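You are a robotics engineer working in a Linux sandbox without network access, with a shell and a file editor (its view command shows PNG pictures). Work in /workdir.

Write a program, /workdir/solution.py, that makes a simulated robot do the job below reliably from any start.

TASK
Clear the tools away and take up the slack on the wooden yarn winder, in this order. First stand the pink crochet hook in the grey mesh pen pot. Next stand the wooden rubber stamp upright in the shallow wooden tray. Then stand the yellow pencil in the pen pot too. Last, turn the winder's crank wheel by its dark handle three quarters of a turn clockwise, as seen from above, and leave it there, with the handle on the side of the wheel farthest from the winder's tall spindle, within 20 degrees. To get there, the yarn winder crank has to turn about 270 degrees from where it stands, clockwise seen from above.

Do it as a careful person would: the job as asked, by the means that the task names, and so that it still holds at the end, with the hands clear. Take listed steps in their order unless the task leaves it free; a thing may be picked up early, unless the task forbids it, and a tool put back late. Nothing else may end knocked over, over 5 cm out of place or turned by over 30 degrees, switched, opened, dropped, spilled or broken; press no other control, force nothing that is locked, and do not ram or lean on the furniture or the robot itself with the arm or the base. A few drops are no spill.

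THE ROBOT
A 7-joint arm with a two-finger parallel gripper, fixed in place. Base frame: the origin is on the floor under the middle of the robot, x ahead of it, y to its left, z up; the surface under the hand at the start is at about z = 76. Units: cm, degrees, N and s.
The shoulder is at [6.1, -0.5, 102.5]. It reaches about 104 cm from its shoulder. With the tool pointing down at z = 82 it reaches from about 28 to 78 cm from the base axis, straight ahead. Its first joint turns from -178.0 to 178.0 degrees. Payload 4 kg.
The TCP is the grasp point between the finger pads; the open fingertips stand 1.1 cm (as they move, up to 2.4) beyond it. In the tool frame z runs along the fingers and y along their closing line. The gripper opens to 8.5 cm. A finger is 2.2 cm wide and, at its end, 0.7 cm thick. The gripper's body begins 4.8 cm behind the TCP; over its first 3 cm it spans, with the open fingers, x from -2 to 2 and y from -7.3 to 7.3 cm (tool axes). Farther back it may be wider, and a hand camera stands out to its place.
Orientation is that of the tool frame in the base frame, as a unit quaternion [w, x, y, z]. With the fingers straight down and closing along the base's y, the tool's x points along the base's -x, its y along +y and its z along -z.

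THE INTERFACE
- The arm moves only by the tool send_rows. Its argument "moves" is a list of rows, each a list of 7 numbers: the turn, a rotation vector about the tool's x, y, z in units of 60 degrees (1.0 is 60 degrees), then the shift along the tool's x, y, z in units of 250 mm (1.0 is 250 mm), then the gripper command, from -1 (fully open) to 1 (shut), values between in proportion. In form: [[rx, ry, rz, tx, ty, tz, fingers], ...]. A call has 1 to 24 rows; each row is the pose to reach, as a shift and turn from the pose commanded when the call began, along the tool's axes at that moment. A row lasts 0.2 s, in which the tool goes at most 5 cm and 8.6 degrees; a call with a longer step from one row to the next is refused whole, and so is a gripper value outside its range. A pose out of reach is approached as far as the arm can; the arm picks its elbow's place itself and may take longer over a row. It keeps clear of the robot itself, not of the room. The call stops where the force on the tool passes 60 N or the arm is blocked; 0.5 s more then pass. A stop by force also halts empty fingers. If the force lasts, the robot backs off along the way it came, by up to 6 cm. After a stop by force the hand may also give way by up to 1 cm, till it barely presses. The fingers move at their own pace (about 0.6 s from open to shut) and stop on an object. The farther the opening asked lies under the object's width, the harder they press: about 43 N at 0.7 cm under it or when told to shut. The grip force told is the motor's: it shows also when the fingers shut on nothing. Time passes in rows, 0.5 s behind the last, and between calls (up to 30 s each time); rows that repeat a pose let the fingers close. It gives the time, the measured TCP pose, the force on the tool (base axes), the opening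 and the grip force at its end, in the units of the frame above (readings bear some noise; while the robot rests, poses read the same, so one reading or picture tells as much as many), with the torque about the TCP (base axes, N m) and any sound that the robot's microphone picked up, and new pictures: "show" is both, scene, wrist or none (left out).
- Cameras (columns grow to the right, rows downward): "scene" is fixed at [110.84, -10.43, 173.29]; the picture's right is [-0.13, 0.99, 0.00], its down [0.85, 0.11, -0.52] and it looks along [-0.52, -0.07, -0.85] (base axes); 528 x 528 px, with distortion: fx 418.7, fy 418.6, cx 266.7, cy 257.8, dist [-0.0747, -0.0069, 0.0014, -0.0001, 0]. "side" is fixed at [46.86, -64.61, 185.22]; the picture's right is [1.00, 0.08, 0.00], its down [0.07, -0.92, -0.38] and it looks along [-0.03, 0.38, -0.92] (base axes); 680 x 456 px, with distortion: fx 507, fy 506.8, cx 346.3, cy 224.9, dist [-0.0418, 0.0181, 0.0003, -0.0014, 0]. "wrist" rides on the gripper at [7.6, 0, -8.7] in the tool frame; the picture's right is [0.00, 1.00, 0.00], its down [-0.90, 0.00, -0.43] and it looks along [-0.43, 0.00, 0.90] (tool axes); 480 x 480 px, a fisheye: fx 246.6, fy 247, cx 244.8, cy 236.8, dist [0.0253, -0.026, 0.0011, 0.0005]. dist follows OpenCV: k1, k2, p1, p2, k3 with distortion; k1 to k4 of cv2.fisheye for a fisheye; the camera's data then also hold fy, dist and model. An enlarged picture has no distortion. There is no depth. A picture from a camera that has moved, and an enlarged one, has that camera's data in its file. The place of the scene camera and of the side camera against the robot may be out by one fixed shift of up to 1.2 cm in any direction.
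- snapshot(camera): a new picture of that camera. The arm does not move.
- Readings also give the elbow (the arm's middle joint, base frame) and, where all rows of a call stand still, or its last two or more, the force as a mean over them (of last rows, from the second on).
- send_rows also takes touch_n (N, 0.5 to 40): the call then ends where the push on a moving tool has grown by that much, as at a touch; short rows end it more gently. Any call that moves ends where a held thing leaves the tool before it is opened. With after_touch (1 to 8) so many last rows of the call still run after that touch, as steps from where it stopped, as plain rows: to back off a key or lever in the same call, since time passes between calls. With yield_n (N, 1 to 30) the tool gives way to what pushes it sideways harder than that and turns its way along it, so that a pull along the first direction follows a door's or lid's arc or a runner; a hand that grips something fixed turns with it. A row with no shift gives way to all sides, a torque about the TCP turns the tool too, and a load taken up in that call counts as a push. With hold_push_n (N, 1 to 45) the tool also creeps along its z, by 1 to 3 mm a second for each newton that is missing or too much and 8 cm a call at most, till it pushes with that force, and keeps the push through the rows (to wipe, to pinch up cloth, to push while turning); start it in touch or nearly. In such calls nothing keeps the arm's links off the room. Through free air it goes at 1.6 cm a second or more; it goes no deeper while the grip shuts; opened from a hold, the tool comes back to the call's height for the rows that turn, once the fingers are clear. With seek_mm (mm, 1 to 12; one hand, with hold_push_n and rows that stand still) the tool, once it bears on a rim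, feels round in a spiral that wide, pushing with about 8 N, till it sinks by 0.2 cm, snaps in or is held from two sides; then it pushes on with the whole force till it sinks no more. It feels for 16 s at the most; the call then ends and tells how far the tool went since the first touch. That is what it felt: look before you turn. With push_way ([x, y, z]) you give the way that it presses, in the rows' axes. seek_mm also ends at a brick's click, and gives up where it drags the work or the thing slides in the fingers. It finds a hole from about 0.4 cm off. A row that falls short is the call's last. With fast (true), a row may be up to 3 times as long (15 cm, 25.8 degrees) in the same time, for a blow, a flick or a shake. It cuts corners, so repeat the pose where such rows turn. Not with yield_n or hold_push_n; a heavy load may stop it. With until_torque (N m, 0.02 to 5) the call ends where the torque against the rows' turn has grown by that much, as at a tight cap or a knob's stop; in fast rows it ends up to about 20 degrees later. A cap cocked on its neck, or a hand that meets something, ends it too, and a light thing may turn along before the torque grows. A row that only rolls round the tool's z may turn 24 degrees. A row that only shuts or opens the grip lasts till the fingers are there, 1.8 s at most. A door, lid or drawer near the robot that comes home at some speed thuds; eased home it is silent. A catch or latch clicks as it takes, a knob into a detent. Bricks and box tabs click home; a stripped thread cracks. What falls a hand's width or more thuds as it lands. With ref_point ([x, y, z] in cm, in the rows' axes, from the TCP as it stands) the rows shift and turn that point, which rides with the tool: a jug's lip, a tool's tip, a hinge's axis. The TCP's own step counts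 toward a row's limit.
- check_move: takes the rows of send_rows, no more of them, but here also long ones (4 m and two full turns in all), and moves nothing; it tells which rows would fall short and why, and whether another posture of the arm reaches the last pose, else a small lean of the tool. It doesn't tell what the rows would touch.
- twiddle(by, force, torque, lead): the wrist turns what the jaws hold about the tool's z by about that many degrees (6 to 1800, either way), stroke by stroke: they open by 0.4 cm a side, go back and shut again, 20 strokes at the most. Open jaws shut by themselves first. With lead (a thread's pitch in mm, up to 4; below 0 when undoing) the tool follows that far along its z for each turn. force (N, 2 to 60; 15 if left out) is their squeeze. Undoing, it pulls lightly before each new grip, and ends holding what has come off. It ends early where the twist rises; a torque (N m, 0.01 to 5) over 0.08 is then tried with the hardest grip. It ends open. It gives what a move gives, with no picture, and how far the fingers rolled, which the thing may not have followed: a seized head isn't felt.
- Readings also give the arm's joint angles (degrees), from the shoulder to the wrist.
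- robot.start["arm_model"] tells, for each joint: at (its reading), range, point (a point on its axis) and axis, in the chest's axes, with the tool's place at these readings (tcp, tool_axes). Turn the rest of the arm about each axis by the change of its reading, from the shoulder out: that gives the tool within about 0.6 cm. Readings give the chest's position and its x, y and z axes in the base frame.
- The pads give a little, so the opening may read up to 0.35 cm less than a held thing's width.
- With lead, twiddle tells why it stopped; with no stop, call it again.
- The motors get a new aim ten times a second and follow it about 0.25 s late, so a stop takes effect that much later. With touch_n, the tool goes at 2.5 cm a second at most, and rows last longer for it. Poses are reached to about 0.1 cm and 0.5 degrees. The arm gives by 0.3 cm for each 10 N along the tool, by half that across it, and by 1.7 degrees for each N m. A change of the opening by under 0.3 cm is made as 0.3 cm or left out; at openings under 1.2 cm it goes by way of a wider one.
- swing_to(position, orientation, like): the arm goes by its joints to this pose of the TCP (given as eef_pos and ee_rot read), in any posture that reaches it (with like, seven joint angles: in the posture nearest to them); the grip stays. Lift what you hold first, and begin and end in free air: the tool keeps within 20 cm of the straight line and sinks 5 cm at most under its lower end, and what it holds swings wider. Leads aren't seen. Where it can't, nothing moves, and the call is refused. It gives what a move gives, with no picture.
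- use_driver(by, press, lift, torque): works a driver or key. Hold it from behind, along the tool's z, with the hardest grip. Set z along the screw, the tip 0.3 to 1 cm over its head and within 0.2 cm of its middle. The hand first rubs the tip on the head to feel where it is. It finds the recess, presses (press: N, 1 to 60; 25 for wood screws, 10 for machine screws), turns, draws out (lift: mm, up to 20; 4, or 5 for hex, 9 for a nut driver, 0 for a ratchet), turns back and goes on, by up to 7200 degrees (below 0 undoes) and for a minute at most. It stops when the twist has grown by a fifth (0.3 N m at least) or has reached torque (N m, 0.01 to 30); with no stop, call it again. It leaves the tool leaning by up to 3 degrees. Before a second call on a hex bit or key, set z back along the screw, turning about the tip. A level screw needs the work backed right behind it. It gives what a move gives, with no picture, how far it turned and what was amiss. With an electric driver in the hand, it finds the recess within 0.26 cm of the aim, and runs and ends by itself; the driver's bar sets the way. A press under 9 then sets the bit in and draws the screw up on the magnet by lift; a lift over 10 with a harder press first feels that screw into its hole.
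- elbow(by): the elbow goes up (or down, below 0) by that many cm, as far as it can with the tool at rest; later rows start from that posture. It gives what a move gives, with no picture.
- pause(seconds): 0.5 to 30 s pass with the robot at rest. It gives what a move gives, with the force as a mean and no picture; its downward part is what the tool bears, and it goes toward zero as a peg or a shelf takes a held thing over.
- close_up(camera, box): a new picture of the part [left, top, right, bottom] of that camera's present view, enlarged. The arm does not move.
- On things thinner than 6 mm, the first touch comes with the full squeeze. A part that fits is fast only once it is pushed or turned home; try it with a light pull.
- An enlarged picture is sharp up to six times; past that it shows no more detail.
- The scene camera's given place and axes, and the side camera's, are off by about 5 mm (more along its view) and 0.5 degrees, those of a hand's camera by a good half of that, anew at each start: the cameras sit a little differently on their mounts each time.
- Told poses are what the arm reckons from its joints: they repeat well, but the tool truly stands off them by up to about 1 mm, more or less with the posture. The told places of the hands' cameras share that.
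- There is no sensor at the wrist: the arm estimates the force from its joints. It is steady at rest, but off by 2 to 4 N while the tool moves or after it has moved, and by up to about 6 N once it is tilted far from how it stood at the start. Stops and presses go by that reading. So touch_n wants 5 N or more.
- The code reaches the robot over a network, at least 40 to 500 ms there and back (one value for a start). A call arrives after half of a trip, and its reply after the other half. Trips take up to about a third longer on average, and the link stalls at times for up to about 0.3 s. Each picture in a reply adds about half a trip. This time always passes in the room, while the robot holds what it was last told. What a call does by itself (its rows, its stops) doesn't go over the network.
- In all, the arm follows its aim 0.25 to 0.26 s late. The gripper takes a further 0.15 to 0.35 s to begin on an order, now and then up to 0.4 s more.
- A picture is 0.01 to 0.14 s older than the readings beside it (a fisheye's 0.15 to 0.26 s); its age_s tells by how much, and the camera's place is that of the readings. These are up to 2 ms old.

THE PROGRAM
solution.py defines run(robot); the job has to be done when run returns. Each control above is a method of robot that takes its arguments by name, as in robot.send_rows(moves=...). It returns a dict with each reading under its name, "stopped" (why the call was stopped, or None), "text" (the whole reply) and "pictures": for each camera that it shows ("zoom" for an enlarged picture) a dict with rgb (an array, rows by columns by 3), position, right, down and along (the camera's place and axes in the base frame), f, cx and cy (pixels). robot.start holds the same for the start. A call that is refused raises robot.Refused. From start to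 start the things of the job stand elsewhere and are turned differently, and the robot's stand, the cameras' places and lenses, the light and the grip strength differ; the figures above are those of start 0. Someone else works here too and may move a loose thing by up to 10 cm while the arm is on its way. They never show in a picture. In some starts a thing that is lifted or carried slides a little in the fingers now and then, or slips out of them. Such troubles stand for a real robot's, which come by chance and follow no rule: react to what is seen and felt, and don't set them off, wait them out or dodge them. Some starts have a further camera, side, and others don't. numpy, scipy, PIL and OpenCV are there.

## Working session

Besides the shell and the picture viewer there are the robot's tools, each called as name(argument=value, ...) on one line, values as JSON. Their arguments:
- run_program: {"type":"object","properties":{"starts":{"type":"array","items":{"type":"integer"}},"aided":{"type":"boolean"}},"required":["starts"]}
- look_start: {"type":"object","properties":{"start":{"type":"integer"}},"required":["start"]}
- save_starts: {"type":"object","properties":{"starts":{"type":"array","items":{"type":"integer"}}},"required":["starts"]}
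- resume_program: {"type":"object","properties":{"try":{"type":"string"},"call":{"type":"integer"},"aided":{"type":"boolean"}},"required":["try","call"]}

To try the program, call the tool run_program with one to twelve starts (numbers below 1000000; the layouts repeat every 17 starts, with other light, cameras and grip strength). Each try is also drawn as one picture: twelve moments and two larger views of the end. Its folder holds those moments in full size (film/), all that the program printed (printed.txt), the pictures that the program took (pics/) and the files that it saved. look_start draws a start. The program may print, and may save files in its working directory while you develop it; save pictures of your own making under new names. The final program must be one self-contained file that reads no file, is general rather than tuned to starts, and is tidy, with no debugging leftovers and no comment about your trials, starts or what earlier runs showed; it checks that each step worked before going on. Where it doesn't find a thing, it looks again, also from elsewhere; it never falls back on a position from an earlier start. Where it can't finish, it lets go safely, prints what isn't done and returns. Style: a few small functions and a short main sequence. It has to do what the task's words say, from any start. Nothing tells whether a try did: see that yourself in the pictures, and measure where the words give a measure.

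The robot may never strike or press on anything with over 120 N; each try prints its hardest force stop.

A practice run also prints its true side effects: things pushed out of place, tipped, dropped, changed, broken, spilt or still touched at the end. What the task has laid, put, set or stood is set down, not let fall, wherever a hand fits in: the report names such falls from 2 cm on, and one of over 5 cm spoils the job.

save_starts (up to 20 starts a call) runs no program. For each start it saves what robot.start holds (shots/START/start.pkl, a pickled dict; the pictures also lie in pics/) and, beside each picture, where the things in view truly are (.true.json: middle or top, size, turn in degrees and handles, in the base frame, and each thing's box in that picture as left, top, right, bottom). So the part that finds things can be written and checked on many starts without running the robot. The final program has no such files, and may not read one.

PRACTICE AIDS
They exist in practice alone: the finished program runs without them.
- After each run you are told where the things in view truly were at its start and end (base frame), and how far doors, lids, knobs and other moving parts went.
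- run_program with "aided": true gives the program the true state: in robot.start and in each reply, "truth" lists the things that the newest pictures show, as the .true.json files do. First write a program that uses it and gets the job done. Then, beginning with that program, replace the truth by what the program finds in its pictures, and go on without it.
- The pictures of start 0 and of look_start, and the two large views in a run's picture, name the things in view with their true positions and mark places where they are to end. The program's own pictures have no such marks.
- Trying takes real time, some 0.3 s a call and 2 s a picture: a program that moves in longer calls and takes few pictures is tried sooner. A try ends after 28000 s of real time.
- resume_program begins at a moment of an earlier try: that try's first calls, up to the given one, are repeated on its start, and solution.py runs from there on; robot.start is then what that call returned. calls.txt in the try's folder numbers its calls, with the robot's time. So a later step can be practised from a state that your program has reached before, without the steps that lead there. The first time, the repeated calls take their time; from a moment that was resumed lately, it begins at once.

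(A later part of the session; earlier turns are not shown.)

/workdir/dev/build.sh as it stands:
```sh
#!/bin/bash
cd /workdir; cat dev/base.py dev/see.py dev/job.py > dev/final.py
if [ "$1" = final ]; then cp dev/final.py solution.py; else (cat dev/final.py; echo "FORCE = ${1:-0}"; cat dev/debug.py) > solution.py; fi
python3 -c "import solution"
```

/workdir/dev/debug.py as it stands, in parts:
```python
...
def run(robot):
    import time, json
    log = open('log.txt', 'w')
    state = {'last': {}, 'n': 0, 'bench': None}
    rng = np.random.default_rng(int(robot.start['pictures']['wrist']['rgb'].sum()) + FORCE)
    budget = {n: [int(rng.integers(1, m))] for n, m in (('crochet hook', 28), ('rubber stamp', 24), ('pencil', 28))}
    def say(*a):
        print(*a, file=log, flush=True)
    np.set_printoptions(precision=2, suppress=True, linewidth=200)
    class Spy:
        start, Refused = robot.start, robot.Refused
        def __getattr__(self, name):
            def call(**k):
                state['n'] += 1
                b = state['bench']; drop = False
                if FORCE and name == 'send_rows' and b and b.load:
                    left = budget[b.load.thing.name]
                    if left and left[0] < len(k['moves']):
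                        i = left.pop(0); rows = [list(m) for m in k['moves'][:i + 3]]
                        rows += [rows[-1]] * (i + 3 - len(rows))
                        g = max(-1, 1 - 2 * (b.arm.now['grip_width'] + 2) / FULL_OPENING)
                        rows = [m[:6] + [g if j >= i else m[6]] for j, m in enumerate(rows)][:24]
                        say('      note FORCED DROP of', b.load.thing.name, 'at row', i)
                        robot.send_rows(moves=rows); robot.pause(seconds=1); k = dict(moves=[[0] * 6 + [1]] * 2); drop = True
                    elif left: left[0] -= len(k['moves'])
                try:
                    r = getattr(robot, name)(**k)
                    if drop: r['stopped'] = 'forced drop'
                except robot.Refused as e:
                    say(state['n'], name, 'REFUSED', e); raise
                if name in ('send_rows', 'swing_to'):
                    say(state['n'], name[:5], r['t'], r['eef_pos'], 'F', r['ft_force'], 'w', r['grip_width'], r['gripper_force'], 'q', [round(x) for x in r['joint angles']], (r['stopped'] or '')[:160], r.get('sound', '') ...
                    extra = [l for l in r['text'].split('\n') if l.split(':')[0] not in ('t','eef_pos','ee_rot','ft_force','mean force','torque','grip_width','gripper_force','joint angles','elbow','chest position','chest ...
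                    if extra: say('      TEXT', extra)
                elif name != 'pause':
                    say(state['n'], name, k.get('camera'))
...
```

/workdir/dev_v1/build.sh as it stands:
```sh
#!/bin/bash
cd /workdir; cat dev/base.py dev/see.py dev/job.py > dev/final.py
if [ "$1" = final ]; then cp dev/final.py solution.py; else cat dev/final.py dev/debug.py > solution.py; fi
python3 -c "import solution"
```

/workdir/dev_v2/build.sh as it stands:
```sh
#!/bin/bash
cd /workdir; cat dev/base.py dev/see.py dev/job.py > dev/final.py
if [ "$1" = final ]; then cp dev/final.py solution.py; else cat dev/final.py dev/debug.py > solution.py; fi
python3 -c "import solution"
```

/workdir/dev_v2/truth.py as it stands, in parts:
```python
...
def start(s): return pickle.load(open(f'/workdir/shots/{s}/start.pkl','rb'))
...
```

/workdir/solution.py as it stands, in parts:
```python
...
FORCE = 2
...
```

run_program(starts=[1706,1707,1708,1709,1710,1711,1712,1713,1714,1715,1716], aided=true)

```text
start 1706: the program ran to its end; ended at 521 s after 221 calls; force stops 0; side effects: none; picture: runs/017_start1706/film.png
truly, at the start (base frame, cm): crochet hook middle [17.5, -43.8, 76.3], turned -150.0 degrees; pot top [38.8, -29.2, 76.4], turned 145.0 degrees; rubber stamp middle [21.3, -81.8, 79.8], turned -2.0 degrees; wooden tray top [72.1, -44.7, 76.3], turned 32.0 degrees; pencil middle [28.3, -39.3, 76.4], turned -82.0 degrees; yarn winder crank middle [14.5, -72.1, 79.4], turned to 0.0 degrees (shut 0.0, open 360.0); ink pad middle [15.0, -56.5, 76.8], turned 180.0 degrees
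truly, at the end (base frame, cm): crochet hook middle [38.6, -29.8, 82.7], turned -126.0 degrees; pot top [39.1, -28.8, 76.4], turned 146.0 degrees; rubber stamp middle [72.3, -44.5, 80.2], turned -159.0 degrees; wooden tray top [72.1, -44.7, 76.3], turned 32.0 degrees; pencil middle [38.9, -30.7, 83.7], turned -127.0 degrees; yarn winder crank middle [14.0, -72.5, 79.4], turned to 273.6 degrees (shut 0.0, open 360.0); yarn winder spindle middle [26.5, -72.5, 83.0], turned to 820.8 degrees (shut 0.0, open 360.0); loose yarn middle [35.7, -67.0, 79.4]; ink pad middle [15.0, -56.5, 76.8], turned 180.0 degrees; index card middle [29.5, -52.5, 76.1], turned -177.0 degrees; box lid middle [37.5, -86.5, 83.1], turned -176.0 degrees; gift box middle [37.5, -86.5, 80.1], turned -176.0 degrees; desk lamp middle [29.4, -99.5, 98.8], turned 105.0 degrees; desk lamp switch middle [21.2, -96.9, 78.2], slid to -0.0 (shut 0.0, open 0.2); kitchen scale tare button middle [49.5, -88.9, 77.9], slid to -0.0 (shut 0.0, open 0.2)
truly, parts that move: yarn winder crank turns from 0 (shut) to 360 (open) degrees: 0 at the start, 0 to 273.6 on the way, 273.6 at the end; yarn winder spindle turns from 0 (shut) to 360 (open) degrees: 0 at the start, 0 to 820.8 on the way, 820.8 at the end; desk lamp switch slides from 0 (shut) to 2 (open) mm: -0 at the start, -0 to -0 on the way, -0 at the end; kitchen scale tare button slides from 0 (shut) to 2 (open) mm: -0 at the start, -0 to -0 on the way, -0 at the end; cream second upper arch turns from 0 (shut) to 180 (open) degrees: 168 at the start, 168 to 168 on the way, 168 at the end; cream second lower arch turns from 0 (shut) to 180 (open) degrees: 168 at the start, 168 to 168 on the way, 168 at the end
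the crochet hook slipped out
the rubber stamp slipped out
the pencil slipped out
Done.

start 1707: the program ran to its end; ended at 399 s after 186 calls; force stops 0; side effects: none; picture: runs/017_start1707/film.png
truly, at the start (base frame, cm): crochet hook middle [45.6, 4.4, 76.3], turned 159.0 degrees; pot top [67.6, 26.5, 76.4], turned -56.0 degrees; rubber stamp middle [75.9, 0.5, 80.0], turned 80.0 degrees; wooden tray top [81.5, 42.7, 76.3], turned 100.0 degrees; pencil middle [52.2, 20.7, 76.4], turned -144.0 degrees; yarn winder crank middle [68.3, -19.5, 79.4], turned to 0.0 degrees (shut 0.0, open 360.0); ink pad middle [57.6, -8.1, 76.8], turned -135.0 degrees; yarn winder spindle middle [77.1, -11.3, 83.0], turned to 0.0 degrees (shut 0.0, open 360.0); index card middle [65.1, 5.0, 76.1], turned -132.0 degrees; loose yarn middle [83.9, 5.2, 77.3]; pen pot middle [67.6, 26.5, 80.9], turned -56.0 degrees; box lid middle [94.8, -13.4, 83.1], turned -131.0 degrees
truly, at the end (base frame, cm): crochet hook middle [68.7, 26.3, 82.8], turned -37.0 degrees; pot top [67.4, 26.6, 76.4], turned -57.0 degrees; rubber stamp middle [81.3, 43.0, 80.2], turned 144.0 degrees; wooden tray top [81.5, 42.6, 76.3], turned 100.0 degrees; pencil middle [68.5, 25.1, 83.7], turned -28.0 degrees; yarn winder crank middle [68.3, -20.1, 79.4], turned to 262.0 degrees (shut 0.0, open 360.0); yarn winder spindle middle [77.1, -11.3, 83.0], turned to 786.0 degrees (shut 0.0, open 360.0); loose yarn middle [79.8, -0.7, 79.4]; ink pad middle [57.6, -8.1, 76.8], turned -135.0 degrees; index card middle [65.1, 5.0, 76.1], turned -132.0 degrees; box lid middle [94.8, -13.4, 83.1], turned -131.0 degrees; gift box middle [94.8, -13.4, 80.1], turned -131.0 degrees;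 desk lamp middle [98.3, -28.3, 98.8], turned 150.0 degrees; desk lamp switch middle [90.6, -32.2, 78.2], slid to -0.0 (shut 0.0, open 0.2); kitchen scale tare button middle [104.9, -6.6, 77.9], slid to -0.0 (shut 0.0, open 0.2)
truly, parts that move: yarn winder crank turns from 0 (shut) to 360 (open) degrees: 0 at the start, -0.2 to 262 on the way, 262 at the end; yarn winder spindle turns from 0 (shut) to 360 (open) degrees: 0 at the start, -0.6 to 786 on the way, 786 at the end; desk lamp switch slides from 0 (shut) to 2 (open) mm: -0 at the start, -0 to -0 on the way, -0 at the end; kitchen scale tare button slides from 0 (shut) to 2 (open) mm: -0 at the start, -0 to -0 on the way, -0 at the end; cream second upper arch turns from 0 (shut) to 180 (open) degrees: 168 at the start, 168 to 168 on the way, 168 at the end; cream second lower arch turns from 0 (shut) to 180 (open) degrees: 168 at the start, 168 to 168 on the way, 168 at the end
the crochet hook slipped out
the pencil slipped out
Done.

start 1708: the program ran to its end; ended at 481 s after 213 calls; force stops 0; side effects: none; picture: runs/017_start1708/film.png
truly, at the start (base frame, cm): crochet hook middle [34.9, -29.7, 76.3], turned -171.0 degrees; pot top [48.8, -6.8, 76.4], turned 54.0 degrees; rubber stamp middle [68.5, -34.8, 79.9], turned 149.0 degrees; wooden tray top [76.7, 7.4, 76.3], turned 16.0 degrees; pencil middle [44.2, -13.6, 76.4], turned -57.0 degrees; yarn winder crank middle [61.2, -54.8, 79.4], turned to 0.0 degrees (shut 0.0, open 360.0); index card middle [58.0, -30.4, 76.1], turned -132.0 degrees; pen pot middle [48.8, -6.8, 80.9], turned 54.0 degrees; ink pad middle [50.5, -43.5, 76.8], turned -135.0 degrees; yarn winder spindle middle [70.0, -46.7, 83.0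], turned to 0.0 degrees (shut 0.0, open 360.0); loose yarn middle [76.8, -30.2, 77.3]
truly, at the end (base frame, cm): crochet hook middle [48.7, -7.9, 82.8], turned -90.0 degrees; pot top [48.8, -6.8, 76.4], turned 54.0 degrees; rubber stamp middle [76.6, 7.4, 80.2], turned -163.0 degrees; wooden tray top [76.7, 7.4, 76.3], turned 16.0 degrees; pencil middle [49.1, -5.2, 83.5], turned -78.0 degrees; yarn winder crank middle [61.3, -55.5, 79.4], turned to 263.1 degrees (shut 0.0, open 360.0); yarn winder spindle middle [70.0, -46.7, 83.0], turned to 789.2 degrees (shut 0.0, open 360.0); ink pad middle [50.5, -43.5, 76.8], turned -135.0 degrees; loose yarn middle [72.7, -36.1, 79.4]; index card middle [58.0, -30.4, 76.1], turned -132.0 degrees; box lid middle [87.7, -48.8, 83.1], turned -131.0 degrees; gift box middle [87.7, -48.8, 80.1], turned -131.0 degrees; desk lamp middle [91.2, -63.7, 98.8], turned 150.0 degrees; desk lamp switch middle [83.5, -67.6, 78.2], slid to -0.0 (shut 0.0, open 0.2); pen pot middle [48.8, -6.8, 80.9], turned 54.0 degrees
truly, parts that move: yarn winder crank turns from 0 (shut) to 360 (open) degrees: 0 at the start, -0.2 to 263.1 on the way, 263.1 at the end; yarn winder spindle turns from 0 (shut) to 360 (open) degrees: 0 at the start, -0.7 to 789.2 on the way, 789.2 at the end; kitchen scale tare button slides from 0 (shut) to 2 (open) mm: -0 at the start, -0 to -0 on the way, -0 at the end; desk lamp switch slides from 0 (shut) to 2 (open) mm: -0 at the start, -0 to -0 on the way, -0 at the end; cream second upper arch turns from 0 (shut) to 180 (open) degrees: 168 at the start, 168 to 168 on the way, 168 at the end; cream second lower arch turns from 0 (shut) to 180 (open) degrees: 168 at the start, 168 to 168 on the way, 168 at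 the end
the crochet hook slipped out
the rubber stamp slipped out
the pencil slipped out
Done.

start 1709: the program ran to its end; ended at 482 s after 210 calls; force stops 0; side effects: none; picture: runs/017_start1709/film.png
truly, at the start (base frame, cm): crochet hook middle [39.8, 9.1, 76.3], turned -164.0 degrees; pot top [60.6, 35.4, 76.4], turned -154.0 degrees; rubber stamp middle [61.0, 20.5, 79.8], turned 163.0 degrees; wooden tray top [50.5, 64.5, 76.3], turned -153.0 degrees; pencil middle [42.4, -6.0, 76.4], turned 134.0 degrees; yarn winder crank middle [82.1, -5.5, 79.4], turned to 0.0 degrees (shut 0.0, open 360.0); index card middle [62.5, 9.5, 76.1], turned -87.0 degrees; pen pot middle [60.6, 35.4, 80.9], turned -154.0 degrees; ink pad middle [66.5, -5.0, 76.8], turned -90.0 degrees; loose yarn middle [75.7, 22.9, 77.3]; yarn winder spindle middle [82.5, 6.5, 83.0], turned to 0.0 degrees (shut 0.0, open 360.0)
truly, at the end (base frame, cm): crochet hook middle [60.8, 36.2, 82.5], turned -95.0 degrees; pot top [60.6, 35.3, 76.4], turned -154.0 degrees; rubber stamp middle [50.6, 64.5, 80.2], turned -123.0 degrees; wooden tray top [50.5, 64.5, 76.3], turned -153.0 degrees; pencil middle [59.9, 37.0, 83.6], turned -101.0 degrees; yarn winder crank middle [82.5, -5.9, 79.4], turned to 264.7 degrees (shut 0.0, open 360.0); yarn winder spindle middle [82.5, 6.5, 83.0], turned to 794.2 degrees (shut 0.0, open 360.0); loose yarn middle [77.0, 16.0, 79.4]; ink pad middle [66.5, -5.0, 76.8], turned -90.0 degrees; index card middle [62.5, 9.5, 76.1], turned -87.0 degrees; box lid middle [96.5, 17.5, 83.1], turned -86.0 degrees; gift box middle [96.5, 17.5, 80.1], turned -86.0 degrees; pen pot middle [60.6, 35.3, 80.9], turned -154.0 degrees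; desk lamp middle [109.5, 9.4, 98.8], turned -165.0 degrees; desk lamp switch middle [106.9, 1.3, 78.2], slid to -0.0 (shut 0.0, open 0.2); kitchen scale tare button middle [98.9, 29.5, 77.9], slid to -0.0 (shut 0.0, open 0.2)
truly, parts that move: yarn winder crank turns from 0 (shut) to 360 (open) degrees: 0 at the start, -0.8 to 264.8 on the way, 264.7 at the end; yarn winder spindle turns from 0 (shut) to 360 (open) degrees: 0 at the start, -2.5 to 794.3 on the way, 794.2 at the end; desk lamp switch slides from 0 (shut) to 2 (open) mm: -0 at the start, -0 to -0 on the way, -0 at the end; kitchen scale tare button slides from 0 (shut) to 2 (open) mm: -0 at the start, -0 to -0 on the way, -0 at the end; cream second upper arch turns from 0 (shut) to 180 (open) degrees: 168 at the start, 168 to 168 on the way, 168 at the end; cream second lower arch turns from 0 (shut) to 180 (open) degrees: 168 at the start, 168 to 168 on the way, 168 at the end
the crochet hook slipped out
the rubber stamp slipped out
the pencil slipped out
Done.

start 1710: the program ran to its end; ended at 477 s after 209 calls; force stops 0; side effects: none; picture: runs/017_start1710/film.png
truly, at the start (base frame, cm): crochet hook middle [33.1, 45.8, 76.3], turned 167.0 degrees; pot top [48.4, 52.2, 76.4], turned -85.0 degrees; rubber stamp middle [62.9, 40.6, 79.8], turned 99.0 degrees; wooden tray top [42.9, 74.4, 76.3], turned -86.0 degrees; pencil middle [35.6, 26.3, 76.4], turned 52.0 degrees; yarn winder crank middle [72.1, 24.5, 79.4], turned to 0.0 degrees (shut 0.0, open 360.0); ink pad middle [56.5, 25.0, 76.8], turned -90.0 degrees; index card middle [52.5, 39.5, 76.1], turned -87.0 degrees; yarn winder spindle middle [72.5, 36.5, 83.0], turned to 0.0 degrees (shut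 0.0, open 360.0); pen pot middle [48.4, 52.2, 80.9], turned -85.0 degrees; loose yarn middle [65.7, 52.9, 77.3]
truly, at the end (base frame, cm): crochet hook middle [48.0, 53.0, 82.6], turned -73.0 degrees; pot top [48.3, 52.2, 76.4], turned -85.0 degrees; rubber stamp middle [43.2, 74.4, 80.2], turned 140.0 degrees; wooden tray top [42.9, 74.4, 76.3], turned -86.0 degrees; pencil middle [49.4, 50.5, 83.7], turned -18.0 degrees; yarn winder crank middle [72.5, 24.1, 79.4], turned to 272.0 degrees (shut 0.0, open 360.0); yarn winder spindle middle [72.5, 36.5, 83.0], turned to 815.9 degrees (shut 0.0, open 360.0); loose yarn middle [67.0, 45.8, 79.4]; ink pad middle [56.5, 25.0, 76.8], turned -90.0 degrees; index card middle [52.5, 39.5, 76.1], turned -87.0 degrees; box lid middle [86.5, 47.5, 83.1], turned -86.0 degrees; gift box middle [86.5, 47.5, 80.1], turned -86.0 degrees; pen pot middle [48.3, 52.2, 80.9], turned -85.0 degrees; desk lamp middle [99.5, 39.4, 98.8], turned -165.0 degrees; desk lamp switch middle [96.9, 31.2, 78.2], slid to -0.0 (shut 0.0, open 0.2); kitchen scale tare button middle [88.9, 59.5, 77.9], slid to -0.0 (shut 0.0, open 0.2)
truly, parts that move: yarn winder crank turns from 0 (shut) to 360 (open) degrees: 0 at the start, -3.7 to 272 on the way, 272 at the end; yarn winder spindle turns from 0 (shut) to 360 (open) degrees: 0 at the start, -11.2 to 815.9 on the way, 815.9 at the end; desk lamp switch slides from 0 (shut) to 2 (open) mm: -0 at the start, -0 to -0 on the way, -0 at the end; kitchen scale tare button slides from 0 (shut) to 2 (open) mm: -0 at the start, -0 to -0 on the way, -0 at the end; cream second upper arch turns from 0 (shut) to 180 (open) degrees: 168 at the start, 168 to 168 on the way, 168 at the end; cream second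 lower arch turns from 0 (shut) to 180 (open) degrees: 168 at the start, 168 to 168 on the way, 168 at the end
the crochet hook slipped out
the rubber stamp slipped out
the pencil slipped out
Done.

start 1711: the program ran to its end; ended at 508 s after 208 calls; force stops 0; side effects: none; picture: runs/017_start1711/film.png
truly, at the start (base frame, cm): crochet hook middle [49.3, -7.0, 76.3], turned -3.0 degrees; pot top [37.0, 18.3, 76.4], turned 125.0 degrees; rubber stamp middle [70.2, 3.9, 79.9], turned 52.0 degrees; wooden tray top [46.5, 55.0, 76.3], turned -109.0 degrees; pencil middle [45.9, -11.6, 76.4], turned -170.0 degrees; yarn winder crank middle [82.1, -15.5, 79.4], turned to 0.0 degrees (shut 0.0, open 360.0); ink pad middle [66.5, -15.0, 76.8], turned -90.0 degrees; index card middle [62.5, -0.5, 76.1], turned -87.0 degrees; yarn winder spindle middle [82.5, -3.5, 83.0], turned to 0.0 degrees (shut 0.0, open 360.0); pen pot middle [37.0, 18.3, 80.9], turned 125.0 degrees; loose yarn middle [75.7, 12.9, 77.3]
truly, at the end (base frame, cm): crochet hook middle [36.6, 19.2, 82.5], turned -50.0 degrees; pot top [37.0, 18.3, 76.4], turned 125.0 degrees; rubber stamp middle [46.8, 54.9, 80.2], turned -17.0 degrees; wooden tray top [46.5, 55.0, 76.3], turned -109.0 degrees; pencil middle [37.9, 17.1, 83.5], turned 148.0 degrees; yarn winder crank middle [82.5, -15.9, 79.4], turned to 270.7 degrees (shut 0.0, open 360.0); yarn winder spindle middle [82.5, -3.5, 83.0], turned to 812.0 degrees (shut 0.0, open 360.0); loose yarn middle [77.0, 6.0, 79.5]; ink pad middle [66.5, -15.0, 76.8], turned -90.0 degrees; index card middle [62.5, -0.5, 76.1], turned -87.0 degrees; box lid middle [96.5, 7.5, 83.1], turned -86.0 degrees; gift box middle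 [96.5, 7.5, 80.1], turned -86.0 degrees; desk lamp middle [109.5, -0.6, 98.8], turned -165.0 degrees; desk lamp switch middle [106.9, -8.7, 78.2], slid to -0.0 (shut 0.0, open 0.2); kitchen scale tare button middle [98.9, 19.5, 77.9], slid to -0.0 (shut 0.0, open 0.2)
truly, parts that move: yarn winder crank turns from 0 (shut) to 360 (open) degrees: 0 at the start, -1.8 to 270.7 on the way, 270.7 at the end; yarn winder spindle turns from 0 (shut) to 360 (open) degrees: 0 at the start, -5.5 to 812 on the way, 812 at the end; desk lamp switch slides from 0 (shut) to 2 (open) mm: -0 at the start, -0 to -0 on the way, -0 at the end; kitchen scale tare button slides from 0 (shut) to 2 (open) mm: -0 at the start, -0 to -0 on the way, -0 at the end; cream second upper arch turns from 0 (shut) to 180 (open) degrees: 168 at the start, 168 to 168 on the way, 168 at the end; cream second lower arch turns from 0 (shut) to 180 (open) degrees: 168 at the start, 168 to 168 on the way, 168 at the end; red first upper arch turns from 0 (shut) to 180 (open) degrees: 0 at the start, 0 to 0 on the way, 0 at the end; red first lower arch turns from 0 (shut) to 180 (open) degrees: 0 at the start, 0 to 0 on the way, 0 at the end
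the crochet hook slipped out
the rubber stamp slipped out
the pencil slipped out
Done.

start 1712: the program ran to its end; ended at 571 s after 234 calls; force stops 0; side effects: none; picture: runs/017_start1712/film.png
truly, at the start (base frame, cm): crochet hook middle [35.6, 28.4, 76.3], turned -15.0 degrees; pot top [42.4, 40.3, 76.4], turned 20.0 degrees; rubber stamp middle [82.1, 10.2, 79.8], turned 126.0 degrees; wooden tray top [33.7, 69.1, 76.3], turned -36.0 degrees; pencil middle [30.0, 18.0, 76.4], turned -160.0 degrees; yarn winder crank middle [72.1, 4.5, 79.4], turned to 0.0 degrees (shut 0.0, open 360.0); ink pad middle [56.5, 5.0, 76.8], turned -90.0 degrees; index card middle [52.5, 19.5, 76.1], turned -87.0 degrees; yarn winder spindle middle [72.5, 16.5, 83.0], turned to 0.0 degrees (shut 0.0, open 360.0); loose yarn middle [65.7, 32.9, 77.3]; pen pot middle [42.4, 40.3, 80.9], turned 20.0 degrees; box lid middle [86.5, 27.5, 83.1], turned -86.0 degrees; gift box middle [86.5, 27.5, 80.1], turned -86.0 degrees
truly, at the end (base frame, cm): crochet hook middle [42.1, 41.0, 82.5], turned -67.0 degrees; pot top [42.4, 40.2, 76.4], turned 20.0 degrees; rubber stamp middle [33.6, 69.2, 80.2], turned -79.0 degrees; wooden tray top [33.7, 69.1, 76.3], turned -36.0 degrees; pencil middle [41.1, 41.3, 83.6], turned -70.0 degrees; yarn winder crank middle [72.5, 4.1, 79.4], turned to 265.5 degrees (shut 0.0, open 360.0); yarn winder spindle middle [72.5, 16.5, 83.0], turned to 796.4 degrees (shut 0.0, open 360.0); loose yarn middle [67.0, 26.0, 79.4]; ink pad middle [56.5, 5.0, 76.8], turned -90.0 degrees; index card middle [52.7, 19.3, 76.1], turned -86.0 degrees; box lid middle [86.5, 27.5, 83.1], turned -86.0 degrees; gift box middle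 [86.5, 27.5, 80.1], turned -86.0 degrees; desk lamp middle [99.5, 19.4, 98.8], turned -165.0 degrees; desk lamp switch middle [96.9, 11.2, 78.2], slid to -0.0 (shut 0.0, open 0.2); kitchen scale tare button middle [88.9, 39.5, 77.9], slid to -0.0 (shut 0.0, open 0.2); pen pot middle [42.4, 40.2, 80.9], turned 20.0 degrees
truly, parts that move: yarn winder crank turns from 0 (shut) to 360 (open) degrees: 0 at the start, -0.8 to 265.5 on the way, 265.5 at the end; yarn winder spindle turns from 0 (shut) to 360 (open) degrees: 0 at the start, -2.5 to 796.4 on the way, 796.4 at the end; desk lamp switch slides from 0 (shut) to 2 (open) mm: -0 at the start, -0 to -0 on the way, -0 at the end; kitchen scale tare button slides from 0 (shut) to 2 (open) mm: -0 at the start, -0 to -0 on the way, -0 at the end; cream second upper arch turns from 0 (shut) to 180 (open) degrees: 168 at the start, 168 to 168 on the way, 168 at the end; cream second lower arch turns from 0 (shut) to 180 (open) degrees: 168 at the start, 168 to 168 on the way, 168 at the end
the crochet hook slipped out
the rubber stamp slipped out
the pencil slipped out
Done.

start 1713: the program ran to its end; ended at 474 s after 220 calls; force stops 0; side effects: none; picture: runs/017_start1713/film.png
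truly, at the start (base frame, cm): crochet hook middle [43.7, 16.2, 76.3], turned -145.0 degrees; pot top [51.9, 45.7, 76.4], turned -55.0 degrees; rubber stamp middle [68.4, 18.1, 79.9], turned 157.0 degrees; wooden tray top [45.0, 70.1, 76.3], turned -52.0 degrees; pencil middle [48.3, 24.8, 76.4], turned -176.0 degrees; yarn winder crank middle [77.1, -0.5, 79.4], turned to 0.0 degrees (shut 0.0, open 360.0); index card middle [57.5, 14.5, 76.1], turned -87.0 degrees; pen pot middle [51.9, 45.7, 80.9], turned -55.0 degrees; loose yarn middle [70.7, 27.9, 77.3]; yarn winder spindle middle [77.5, 11.5, 83.0], turned to 0.0 degrees (shut 0.0, open 360.0); ink pad middle [61.5, 0.0, 76.8], turned -90.0 degrees
truly, at the end (base frame, cm): crochet hook middle [52.0, 46.8, 82.7], turned 98.0 degrees; pot top [51.9, 45.7, 76.4], turned -55.0 degrees; rubber stamp middle [45.0, 69.9, 80.2], turned -173.0 degrees; wooden tray top [45.0, 70.1, 76.3], turned -52.0 degrees; pencil middle [53.3, 44.7, 83.6], turned -11.0 degrees; yarn winder crank middle [77.5, -0.9, 79.4], turned to 271.2 degrees (shut 0.0, open 360.0); yarn winder spindle middle [77.5, 11.5, 83.0], turned to 813.6 degrees (shut 0.0, open 360.0); loose yarn middle [72.0, 20.8, 79.4]; ink pad middle [61.5, 0.0, 76.8], turned -90.0 degrees; index card middle [57.5, 14.5, 76.1], turned -87.0 degrees; box lid middle [91.5, 22.5, 83.1], turned -86.0 degrees; gift box middle [91.5, 22.5, 80.1], turned -86.0 degrees; desk lamp middle [104.5, 14.4, 98.8], turned -165.0 degrees; desk lamp switch middle [101.9, 6.2, 78.2], slid to -0.0 (shut 0.0, open 0.2); kitchen scale tare button middle [93.9, 34.5, 77.9], slid to -0.0 (shut 0.0, open 0.2)
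truly, parts that move: yarn winder crank turns from 0 (shut) to 360 (open) degrees: 0 at the start, 0 to 271.2 on the way, 271.2 at the end; yarn winder spindle turns from 0 (shut) to 360 (open) degrees: 0 at the start, 0 to 813.6 on the way, 813.6 at the end; desk lamp switch slides from 0 (shut) to 2 (open) mm: -0 at the start, -0 to -0 on the way, -0 at the end; kitchen scale tare button slides from 0 (shut) to 2 (open) mm: -0 at the start, -0 to -0 on the way, -0 at the end; cream second upper arch turns from 0 (shut) to 180 (open) degrees: 168 at the start, 168 to 168 on the way, 168 at the end; cream second lower arch turns from 0 (shut) to 180 (open) degrees: 168 at the start, 168 to 168 on the way, 168 at the end
the crochet hook slipped out
the rubber stamp slipped out
the pencil slipped out
Done.

start 1714: the program ran to its end; ended at 563 s after 214 calls; force stops 0; side effects: none; picture: runs/017_start1714/film.png
truly, at the start (base frame, cm): crochet hook middle [50.4, -10.6, 76.3], turned -48.0 degrees; pot top [75.6, -10.8, 76.4], turned -89.0 degrees; rubber stamp middle [66.8, -40.1, 77.4], turned -19.0 degrees; wooden tray top [83.5, 22.3, 76.3], turned -2.0 degrees; pencil middle [37.6, -20.8, 76.4], turned -73.0 degrees; yarn winder crank middle [61.2, -54.8, 79.4], turned to 0.0 degrees (shut 0.0, open 360.0); index card middle [58.0, -30.4, 76.1], turned -132.0 degrees; pen pot middle [75.6, -10.8, 80.9], turned -89.0 degrees; ink pad middle [50.5, -43.5, 76.8], turned -135.0 degrees; loose yarn middle [76.8, -30.2, 77.3]; yarn winder spindle middle [70.0, -46.7, 83.0], turned to 0.0 degrees (shut 0.0, open 360.0)
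truly, at the end (base frame, cm): crochet hook middle [76.4, -11.6, 82.8], turned -53.0 degrees; pot top [75.6, -10.8, 76.4], turned -89.0 degrees; rubber stamp middle [83.6, 22.6, 80.2], turned -45.0 degrees; wooden tray top [83.5, 22.3, 76.3], turned -2.0 degrees; pencil middle [74.2, -12.9, 84.6], turned -87.0 degrees; yarn winder crank middle [61.2, -55.4, 79.4], turned to 271.8 degrees (shut 0.0, open 360.0); yarn winder spindle middle [70.0, -46.7, 83.0], turned to 815.3 degrees (shut 0.0, open 360.0); ink pad middle [50.2, -44.5, 76.8], turned -127.0 degrees; loose yarn middle [72.7, -36.2, 79.4]; index card middle [56.2, -29.4, 76.1], turned -143.0 degrees; box lid middle [87.7, -48.8, 83.1], turned -131.0 degrees; gift box middle [87.7, -48.8, 80.1], turned -131.0 degrees; desk lamp middle [91.2, -63.7, 98.8], turned 150.0 degrees; pen pot middle [75.6, -10.8, 80.9], turned -89.0 degrees; desk lamp switch middle [83.5, -67.6, 78.2], slid to -0.0 (shut 0.0, open 0.2)
truly, parts that move: yarn winder crank turns from 0 (shut) to 360 (open) degrees: 0 at the start, 0 to 271.8 on the way, 271.8 at the end; yarn winder spindle turns from 0 (shut) to 360 (open) degrees: 0 at the start, 0 to 815.3 on the way, 815.3 at the end; desk lamp switch slides from 0 (shut) to 2 (open) mm: -0 at the start, -0 to -0 on the way, -0 at the end; cream second upper arch turns from 0 (shut) to 180 (open) degrees: 168 at the start, 168 to 168 on the way, 168 at the end; cream second lower arch turns from 0 (shut) to 180 (open) degrees: 168 at the start, 168 to 168 on the way, 168 at the end; kitchen scale tare button slides from 0 (shut) to 2 (open) mm: -0 at the start, -0 to -0 on the way, -0 at the end
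the crochet hook slipped out
the rubber stamp slipped out
the rubber stamp slipped out
the pencil slipped out
Done.

start 1715: the program ran to its end; ended at 472 s after 191 calls; force stops 0; side effects: none; picture: runs/017_start1715/film.png
truly, at the start (base frame, cm): crochet hook middle [26.2, 30.6, 76.3], turned -124.0 degrees; pot top [37.2, 44.6, 76.4], turned -171.0 degrees; rubber stamp middle [54.9, 42.9, 79.8], turned 21.0 degrees; wooden tray top [35.5, 70.8, 76.3], turned 127.0 degrees; pencil middle [36.0, 16.2, 76.4], turned 69.0 degrees; yarn winder crank middle [72.1, 14.5, 79.4], turned to 0.0 degrees (shut 0.0, open 360.0); ink pad middle [56.5, 15.0, 76.8], turned -90.0 degrees; index card middle [52.5, 29.5, 76.1], turned -87.0 degrees; yarn winder spindle middle [72.5, 26.5, 83.0], turned to 0.0 degrees (shut 0.0, open 360.0); pen pot middle [37.2, 44.6, 80.9], turned -171.0 degrees
truly, at the end (base frame, cm): crochet hook middle [36.5, 45.2, 82.5], turned -55.0 degrees; pot top [37.2, 44.6, 76.4], turned -171.0 degrees; rubber stamp middle [35.6, 70.9, 80.2], turned 67.0 degrees; wooden tray top [35.5, 70.8, 76.3], turned 127.0 degrees; pencil middle [36.9, 46.3, 83.6], turned -49.0 degrees; yarn winder crank middle [72.5, 14.1, 79.4], turned to 267.4 degrees (shut 0.0, open 360.0); yarn winder spindle middle [72.5, 26.5, 83.0], turned to 802.3 degrees (shut 0.0, open 360.0); loose yarn middle [66.9, 35.9, 79.4]; ink pad middle [56.5, 15.0, 76.8], turned -90.0 degrees; index card middle [52.9, 29.5, 76.1], turned -84.0 degrees; box lid middle [86.5, 37.5, 83.1], turned -86.0 degrees; gift box middle [86.5, 37.5, 80.1], turned -86.0 degrees; desk lamp middle [99.5, 29.4, 98.8], turned -165.0 degrees; desk lamp switch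 middle [96.9, 21.2, 78.2], slid to -0.0 (shut 0.0, open 0.2); kitchen scale tare button middle [88.9, 49.5, 77.9], slid to -0.0 (shut 0.0, open 0.2); pen pot middle [37.2, 44.6, 80.9], turned -171.0 degrees
truly, parts that move: yarn winder crank turns from 0 (shut) to 360 (open) degrees: 0 at the start, 0 to 267.4 on the way, 267.4 at the end; yarn winder spindle turns from 0 (shut) to 360 (open) degrees: 0 at the start, 0 to 802.3 on the way, 802.3 at the end; kitchen scale tare button slides from 0 (shut) to 2 (open) mm: -0 at the start, -0 to -0 on the way, -0 at the end; desk lamp switch slides from 0 (shut) to 2 (open) mm: -0 at the start, -0 to -0 on the way, -0 at the end; cream second upper arch turns from 0 (shut) to 180 (open) degrees: 168 at the start, 168 to 168 on the way, 168 at the end; cream second lower arch turns from 0 (shut) to 180 (open) degrees: 168 at the start, 168 to 168 on the way, 168 at the end
the crochet hook slipped out
the pencil slipped out
Done.

start 1716: the program ran to its end; ended at 502 s after 196 calls; force stops 0; side effects: none; picture: runs/017_start1716/film.png
truly, at the start (base frame, cm): crochet hook middle [40.9, 23.9, 76.3], turned -94.0 degrees; pot top [56.8, 45.8, 76.4], turned 150.0 degrees; rubber stamp middle [66.7, 15.7, 79.8], turned -97.0 degrees; wooden tray top [41.8, 69.2, 76.3], turned -22.0 degrees; pencil middle [41.7, 0.0, 76.4], turned 20.0 degrees; yarn winder crank middle [77.1, -0.5, 79.4], turned to 0.0 degrees (shut 0.0, open 360.0); index card middle [57.5, 14.5, 76.1], turned -87.0 degrees; pen pot middle [56.8, 45.8, 80.9], turned 150.0 degrees; loose yarn middle [70.7, 27.9, 77.3]; ink pad middle [61.5, 0.0, 76.8], turned -90.0 degrees
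truly, at the end (base frame, cm): crochet hook middle [57.0, 46.8, 82.5], turned -86.0 degrees; pot top [56.8, 45.8, 76.4], turned 150.0 degrees; rubber stamp middle [42.7, 69.7, 80.2], turned 113.0 degrees; wooden tray top [41.8, 69.2, 76.3], turned -22.0 degrees; pencil middle [55.5, 47.2, 83.6], turned 105.0 degrees; yarn winder crank middle [77.5, -0.9, 79.4], turned to 269.6 degrees (shut 0.0, open 360.0); yarn winder spindle middle [77.5, 11.5, 83.0], turned to 808.8 degrees (shut 0.0, open 360.0); loose yarn middle [72.1, 20.6, 79.5]; ink pad middle [61.5, 0.0, 76.8], turned -90.0 degrees; index card middle [57.5, 14.5, 76.1], turned -87.0 degrees; box lid middle [91.5, 22.5, 83.1], turned -86.0 degrees; gift box middle [91.5, 22.5, 80.1], turned -86.0 degrees; desk lamp middle [104.5, 14.4, 98.8], turned -165.0 degrees; desk lamp switch middle [101.9, 6.2, 78.2], slid to -0.0 (shut 0.0, open 0.2); kitchen scale tare button middle [93.9, 34.5, 77.9], slid to -0.0 (shut 0.0, open 0.2)
truly, parts that move: yarn winder crank turns from 0 (shut) to 360 (open) degrees: 0 at the start, -6.4 to 280 on the way, 269.6 at the end; yarn winder spindle turns from 0 (shut) to 360 (open) degrees: 0 at the start, -19.1 to 840 on the way, 808.8 at the end; desk lamp switch slides from 0 (shut) to 2 (open) mm: -0 at the start, -0 to -0 on the way, -0 at the end; kitchen scale tare button slides from 0 (shut) to 2 (open) mm: -0 at the start, -0 to -0 on the way, -0 at the end; cream second upper arch turns from 0 (shut) to 180 (open) degrees: 168 at the start, 168 to 168 on the way, 168 at the end; cream second lower arch turns from 0 (shut) to 180 (open) degrees: 168 at the start, 168 to 168 on the way, 168 at the end
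the crochet hook slipped out
the rubber stamp slipped out
the pencil slipped out
stopped in row 12: the held thing left the tool; the commanded pose is now the measured one
Done.
```

```bash
cd /workdir && python3 dev/summ.py 017_start1714 | sed 's/crank [-0-9.]* //g; s/[0-9]*:grip 1\.[89][0-9]* [0-9.]*N //g; s/[0-9]*:grip 0.0 [0-9.]*N [0-9]*:STOP z[0-9.]* forced drop//g' | cut -c1-900; grep "find_standing pencil" runs/017_start1714/log.txt; awk '/find_standing pencil 2/{c=1} c' runs/017_start1716/log.txt | grep "crank\|handle\|winder\|w 1\.\|note" | cut -c1-150 | head -48
```

```text
== runs/017_start1714
17:grip 0.6 37.3N 20:hand[-0.1  0.1 -0.1] 70 [88.0, 102.5] note FORCED DROP of crochet hook at row 8  24:hand[5.6 0.4 5.6] 55 [76.4, 89.2] note the crochet hook slipped out 47:grip 2.12 38.6N note FORCED DROP of rubber stamp at row 3  48:hand[-13.4   4.    7. ] 93 [75.9, 79.1] note the rubber stamp slipped out 69:grip 2.56 38.2N 70:grip 0.0 28.3N 70:STOP z86.6 stopped in row 3: the held thing left the tool; the commanded pose is  70:hand[-0.9  1.3  6.6] 92 [75.8, 79.2] note the rubber stamp slipped out 88:grip 2.83 39.1N 89:hand[0.1 0.2 0.2] 93 [85.1, 88.6] DOWN
 110:grip 2.83 38.8N 111:hand[ 0.1  0.1 -0.1] 63 [82.1, 91.3] DOWN
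 120:see rubber stamp 0.41 err[-0.04  0.3 ] 136:grip 0.75 38.8N 139:hand[ 0.2 -0.   0.2] 71 [89.5, 106.0] note FORCED DROP of pencil at row 0  143:hand[ 7.7 -1.2  6.2] 92 [77.4, 91.8] note the pencil slipped out note Done.
     find_standing pencil 1 0.00 [ 76.95 -13.24  84.6 ] err [39.35  7.56] (1.5s)
     find_standing pencil 1 0.83 [ 74.27 -13.33  84.81] err [ 0.07 -0.43] (1.4s)
     find_standing pencil 2 0.78 [ 74.41 -12.3   83.75] err [0.21 0.6 ] (3.1s)
     search yarn winder 0.64 [78.18 -0.67 76.  ] yaw 90 up 1.0 err [ 0.68 -0.17] (2.6s)
     find_handle 0.74 90.8 (0.2s)
     find_handle 0.24 -96.6 (0.2s)
     find_handle 0.74 90.8 (0.2s)
140 send_ 383.3 [74.16, -0.67, 84.49] F [-6.3, 1.9, 1.8] w 1.92 17.1 q [-9, 57, -14, 54, 5, 63, 40]  
      crank -6.4
141 send_ 386.3 [76.76, 2.41, 84.67] F [-1.1, 0.6, -0.1] w 1.56 0.0 q [-5, 60, -13, 46, 6, 66, 37] stopped in row 12: the held thing left the tool; th
      crank 33.1
     note stopped in row 12: the held thing left the tool; the commanded pose is now the measured one 
     search yarn winder 0.63 [78.12 -0.92 76.  ] yaw 90 up 1.0 err [ 0.62 -0.42] (3.0s)
     find_handle 0.78 53.9 (0.2s)
     find_handle 0.20 -103.6 (0.2s)
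     find_handle 0.78 53.9 (0.2s)
151 send_ 411.7 [74.59, 1.57, 84.53] F [-7.2, 6.7, 2.0] w 1.92 17.3 q [-14, 54, -18, 65, 1, 48, 43]  
      crank 33.9
152 send_ 415.4 [79.95, 2.79, 84.51] F [1.7, 10.8, 0.0] w 1.84 16.1 q [-10, 60, -17, 50, 1, 55, 42]  
      crank 125.0
      crank 125.2
     search yarn winder 0.63 [78.13 -0.79 76.  ] yaw 90 up 1.0 err [ 0.63 -0.29] (2.7s)
     find_handle 0.77 -35.0 (0.2s)
     find_handle 0.22 -81.4 (0.2s)
     find_handle 0.77 -35.0 (0.2s)
162 send_ 439.9 [79.96, 2.13, 84.52] F [-1.4, 3.0, -0.7] w 1.88 17.6 q [-10, 60, -16, 50, 1, 55, 42]  
      crank 133.6
163 send_ 443.2 [81.13, -1.71, 84.52] F [-0.2, 8.9, 0.1] w 1.88 19.1 q [-12, 64, -17, 43, 1, 61, 46]  
      crank 205.9
      crank 206.1
     search yarn winder 0.65 [78.09 -0.8  76.  ] yaw 90 up 1.0 err [ 0.59 -0.3 ] (2.7s)
     find_handle 0.62 -114.5 (0.1s)
     find_handle 0.20 -109.2 (0.1s)
     find_handle 0.62 -114.5 (0.1s)
173 send_ 467.7 [81.07, -2.17, 84.52] F [-1.0, 2.2, -0.3] w 1.88 17.4 q [3, 58, 5, 52, 4, 51, -24]  
      crank 206.4
174 send_ 470.8 [77.42, -4.17, 84.56] F [1.6, 1.9, 0.0] w 1.88 17.2 q [2, 53, 5, 64, 4, 44, -23]  
      crank 279.2
      crank 280.0
     search yarn winder 0.63 [78.12 -0.61 76.  ] yaw 90 up 1.0 err [ 0.62 -0.11] (2.9s)
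     find_handle 0.85 170.9 (0.2s)
     find_handle 0.23 -101.5 (0.2s)
     find_handle 0.85 170.9 (0.2s)
184 send_ 493.6 [77.42, -4.01, 84.62] F [-1.6, 3.0, 0.4] w 1.88 17.1 q [-5, 59, -3, 48, 2, 63, 2]  
      crank 279.9
185 send_ 495.0 [78.18, -4.05, 84.59] F [-4.2, 3.2, 0.2] w 1.84 15.5 q [-4, 61, -3, 44, 2, 66, 3]  
      crank 269.6
     search yarn winder 0.64 [78.08 -0.85 76.  ] yaw 90 up 1.0 err [ 0.58 -0.35] (2.1s)
     find_handle 0.83 -178.3 (0.1s)
     find_handle 0.22 -97.7 (0.1s)
     find_handle 0.83 -178.3 (0.1s)
```

View /workdir/runs/017_start1714/film.png

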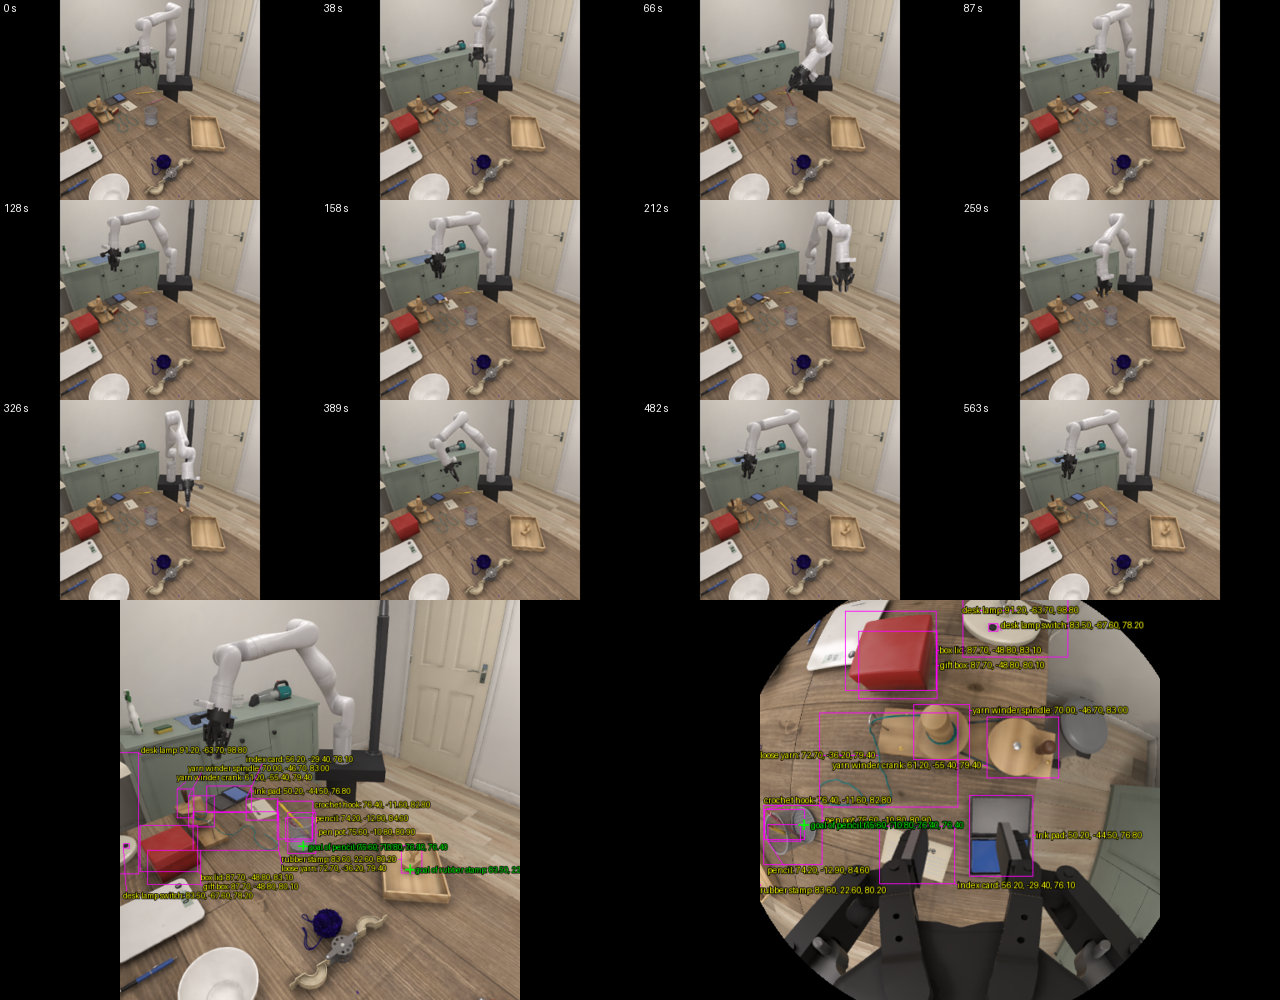

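```bash
cd /workdir && python3 - <<'E'
p='dev/debug.py'; s=open(p).read()
s=s.replace("if FORCE and name","if FORCE > 0 and name").replace("+ FORCE)","+ abs(FORCE))")
s=s.replace('''    class Spy:
''','''    blind = FORCE < 0 and rng.integers(2) == 0
    if FORCE < 0:
        robot.start['pictures'].pop('side', None); say('      note no side, blind', blind)
        if blind: robot.start['pictures']['scene']['rgb'] = robot.start['pictures']['scene']['rgb'] * 0
    class Spy:
''')
s=s.replace('''                    if drop: r['stopped']''','''                    if blind and k.get('camera') == 'scene': r['pictures']['scene']['rgb'] = r['pictures']['scene']['rgb'] * 0
                    if drop: r['stopped']''')
open(p,'w').write(s)
E
dev/build.sh -1
```

```text
(no output)
```

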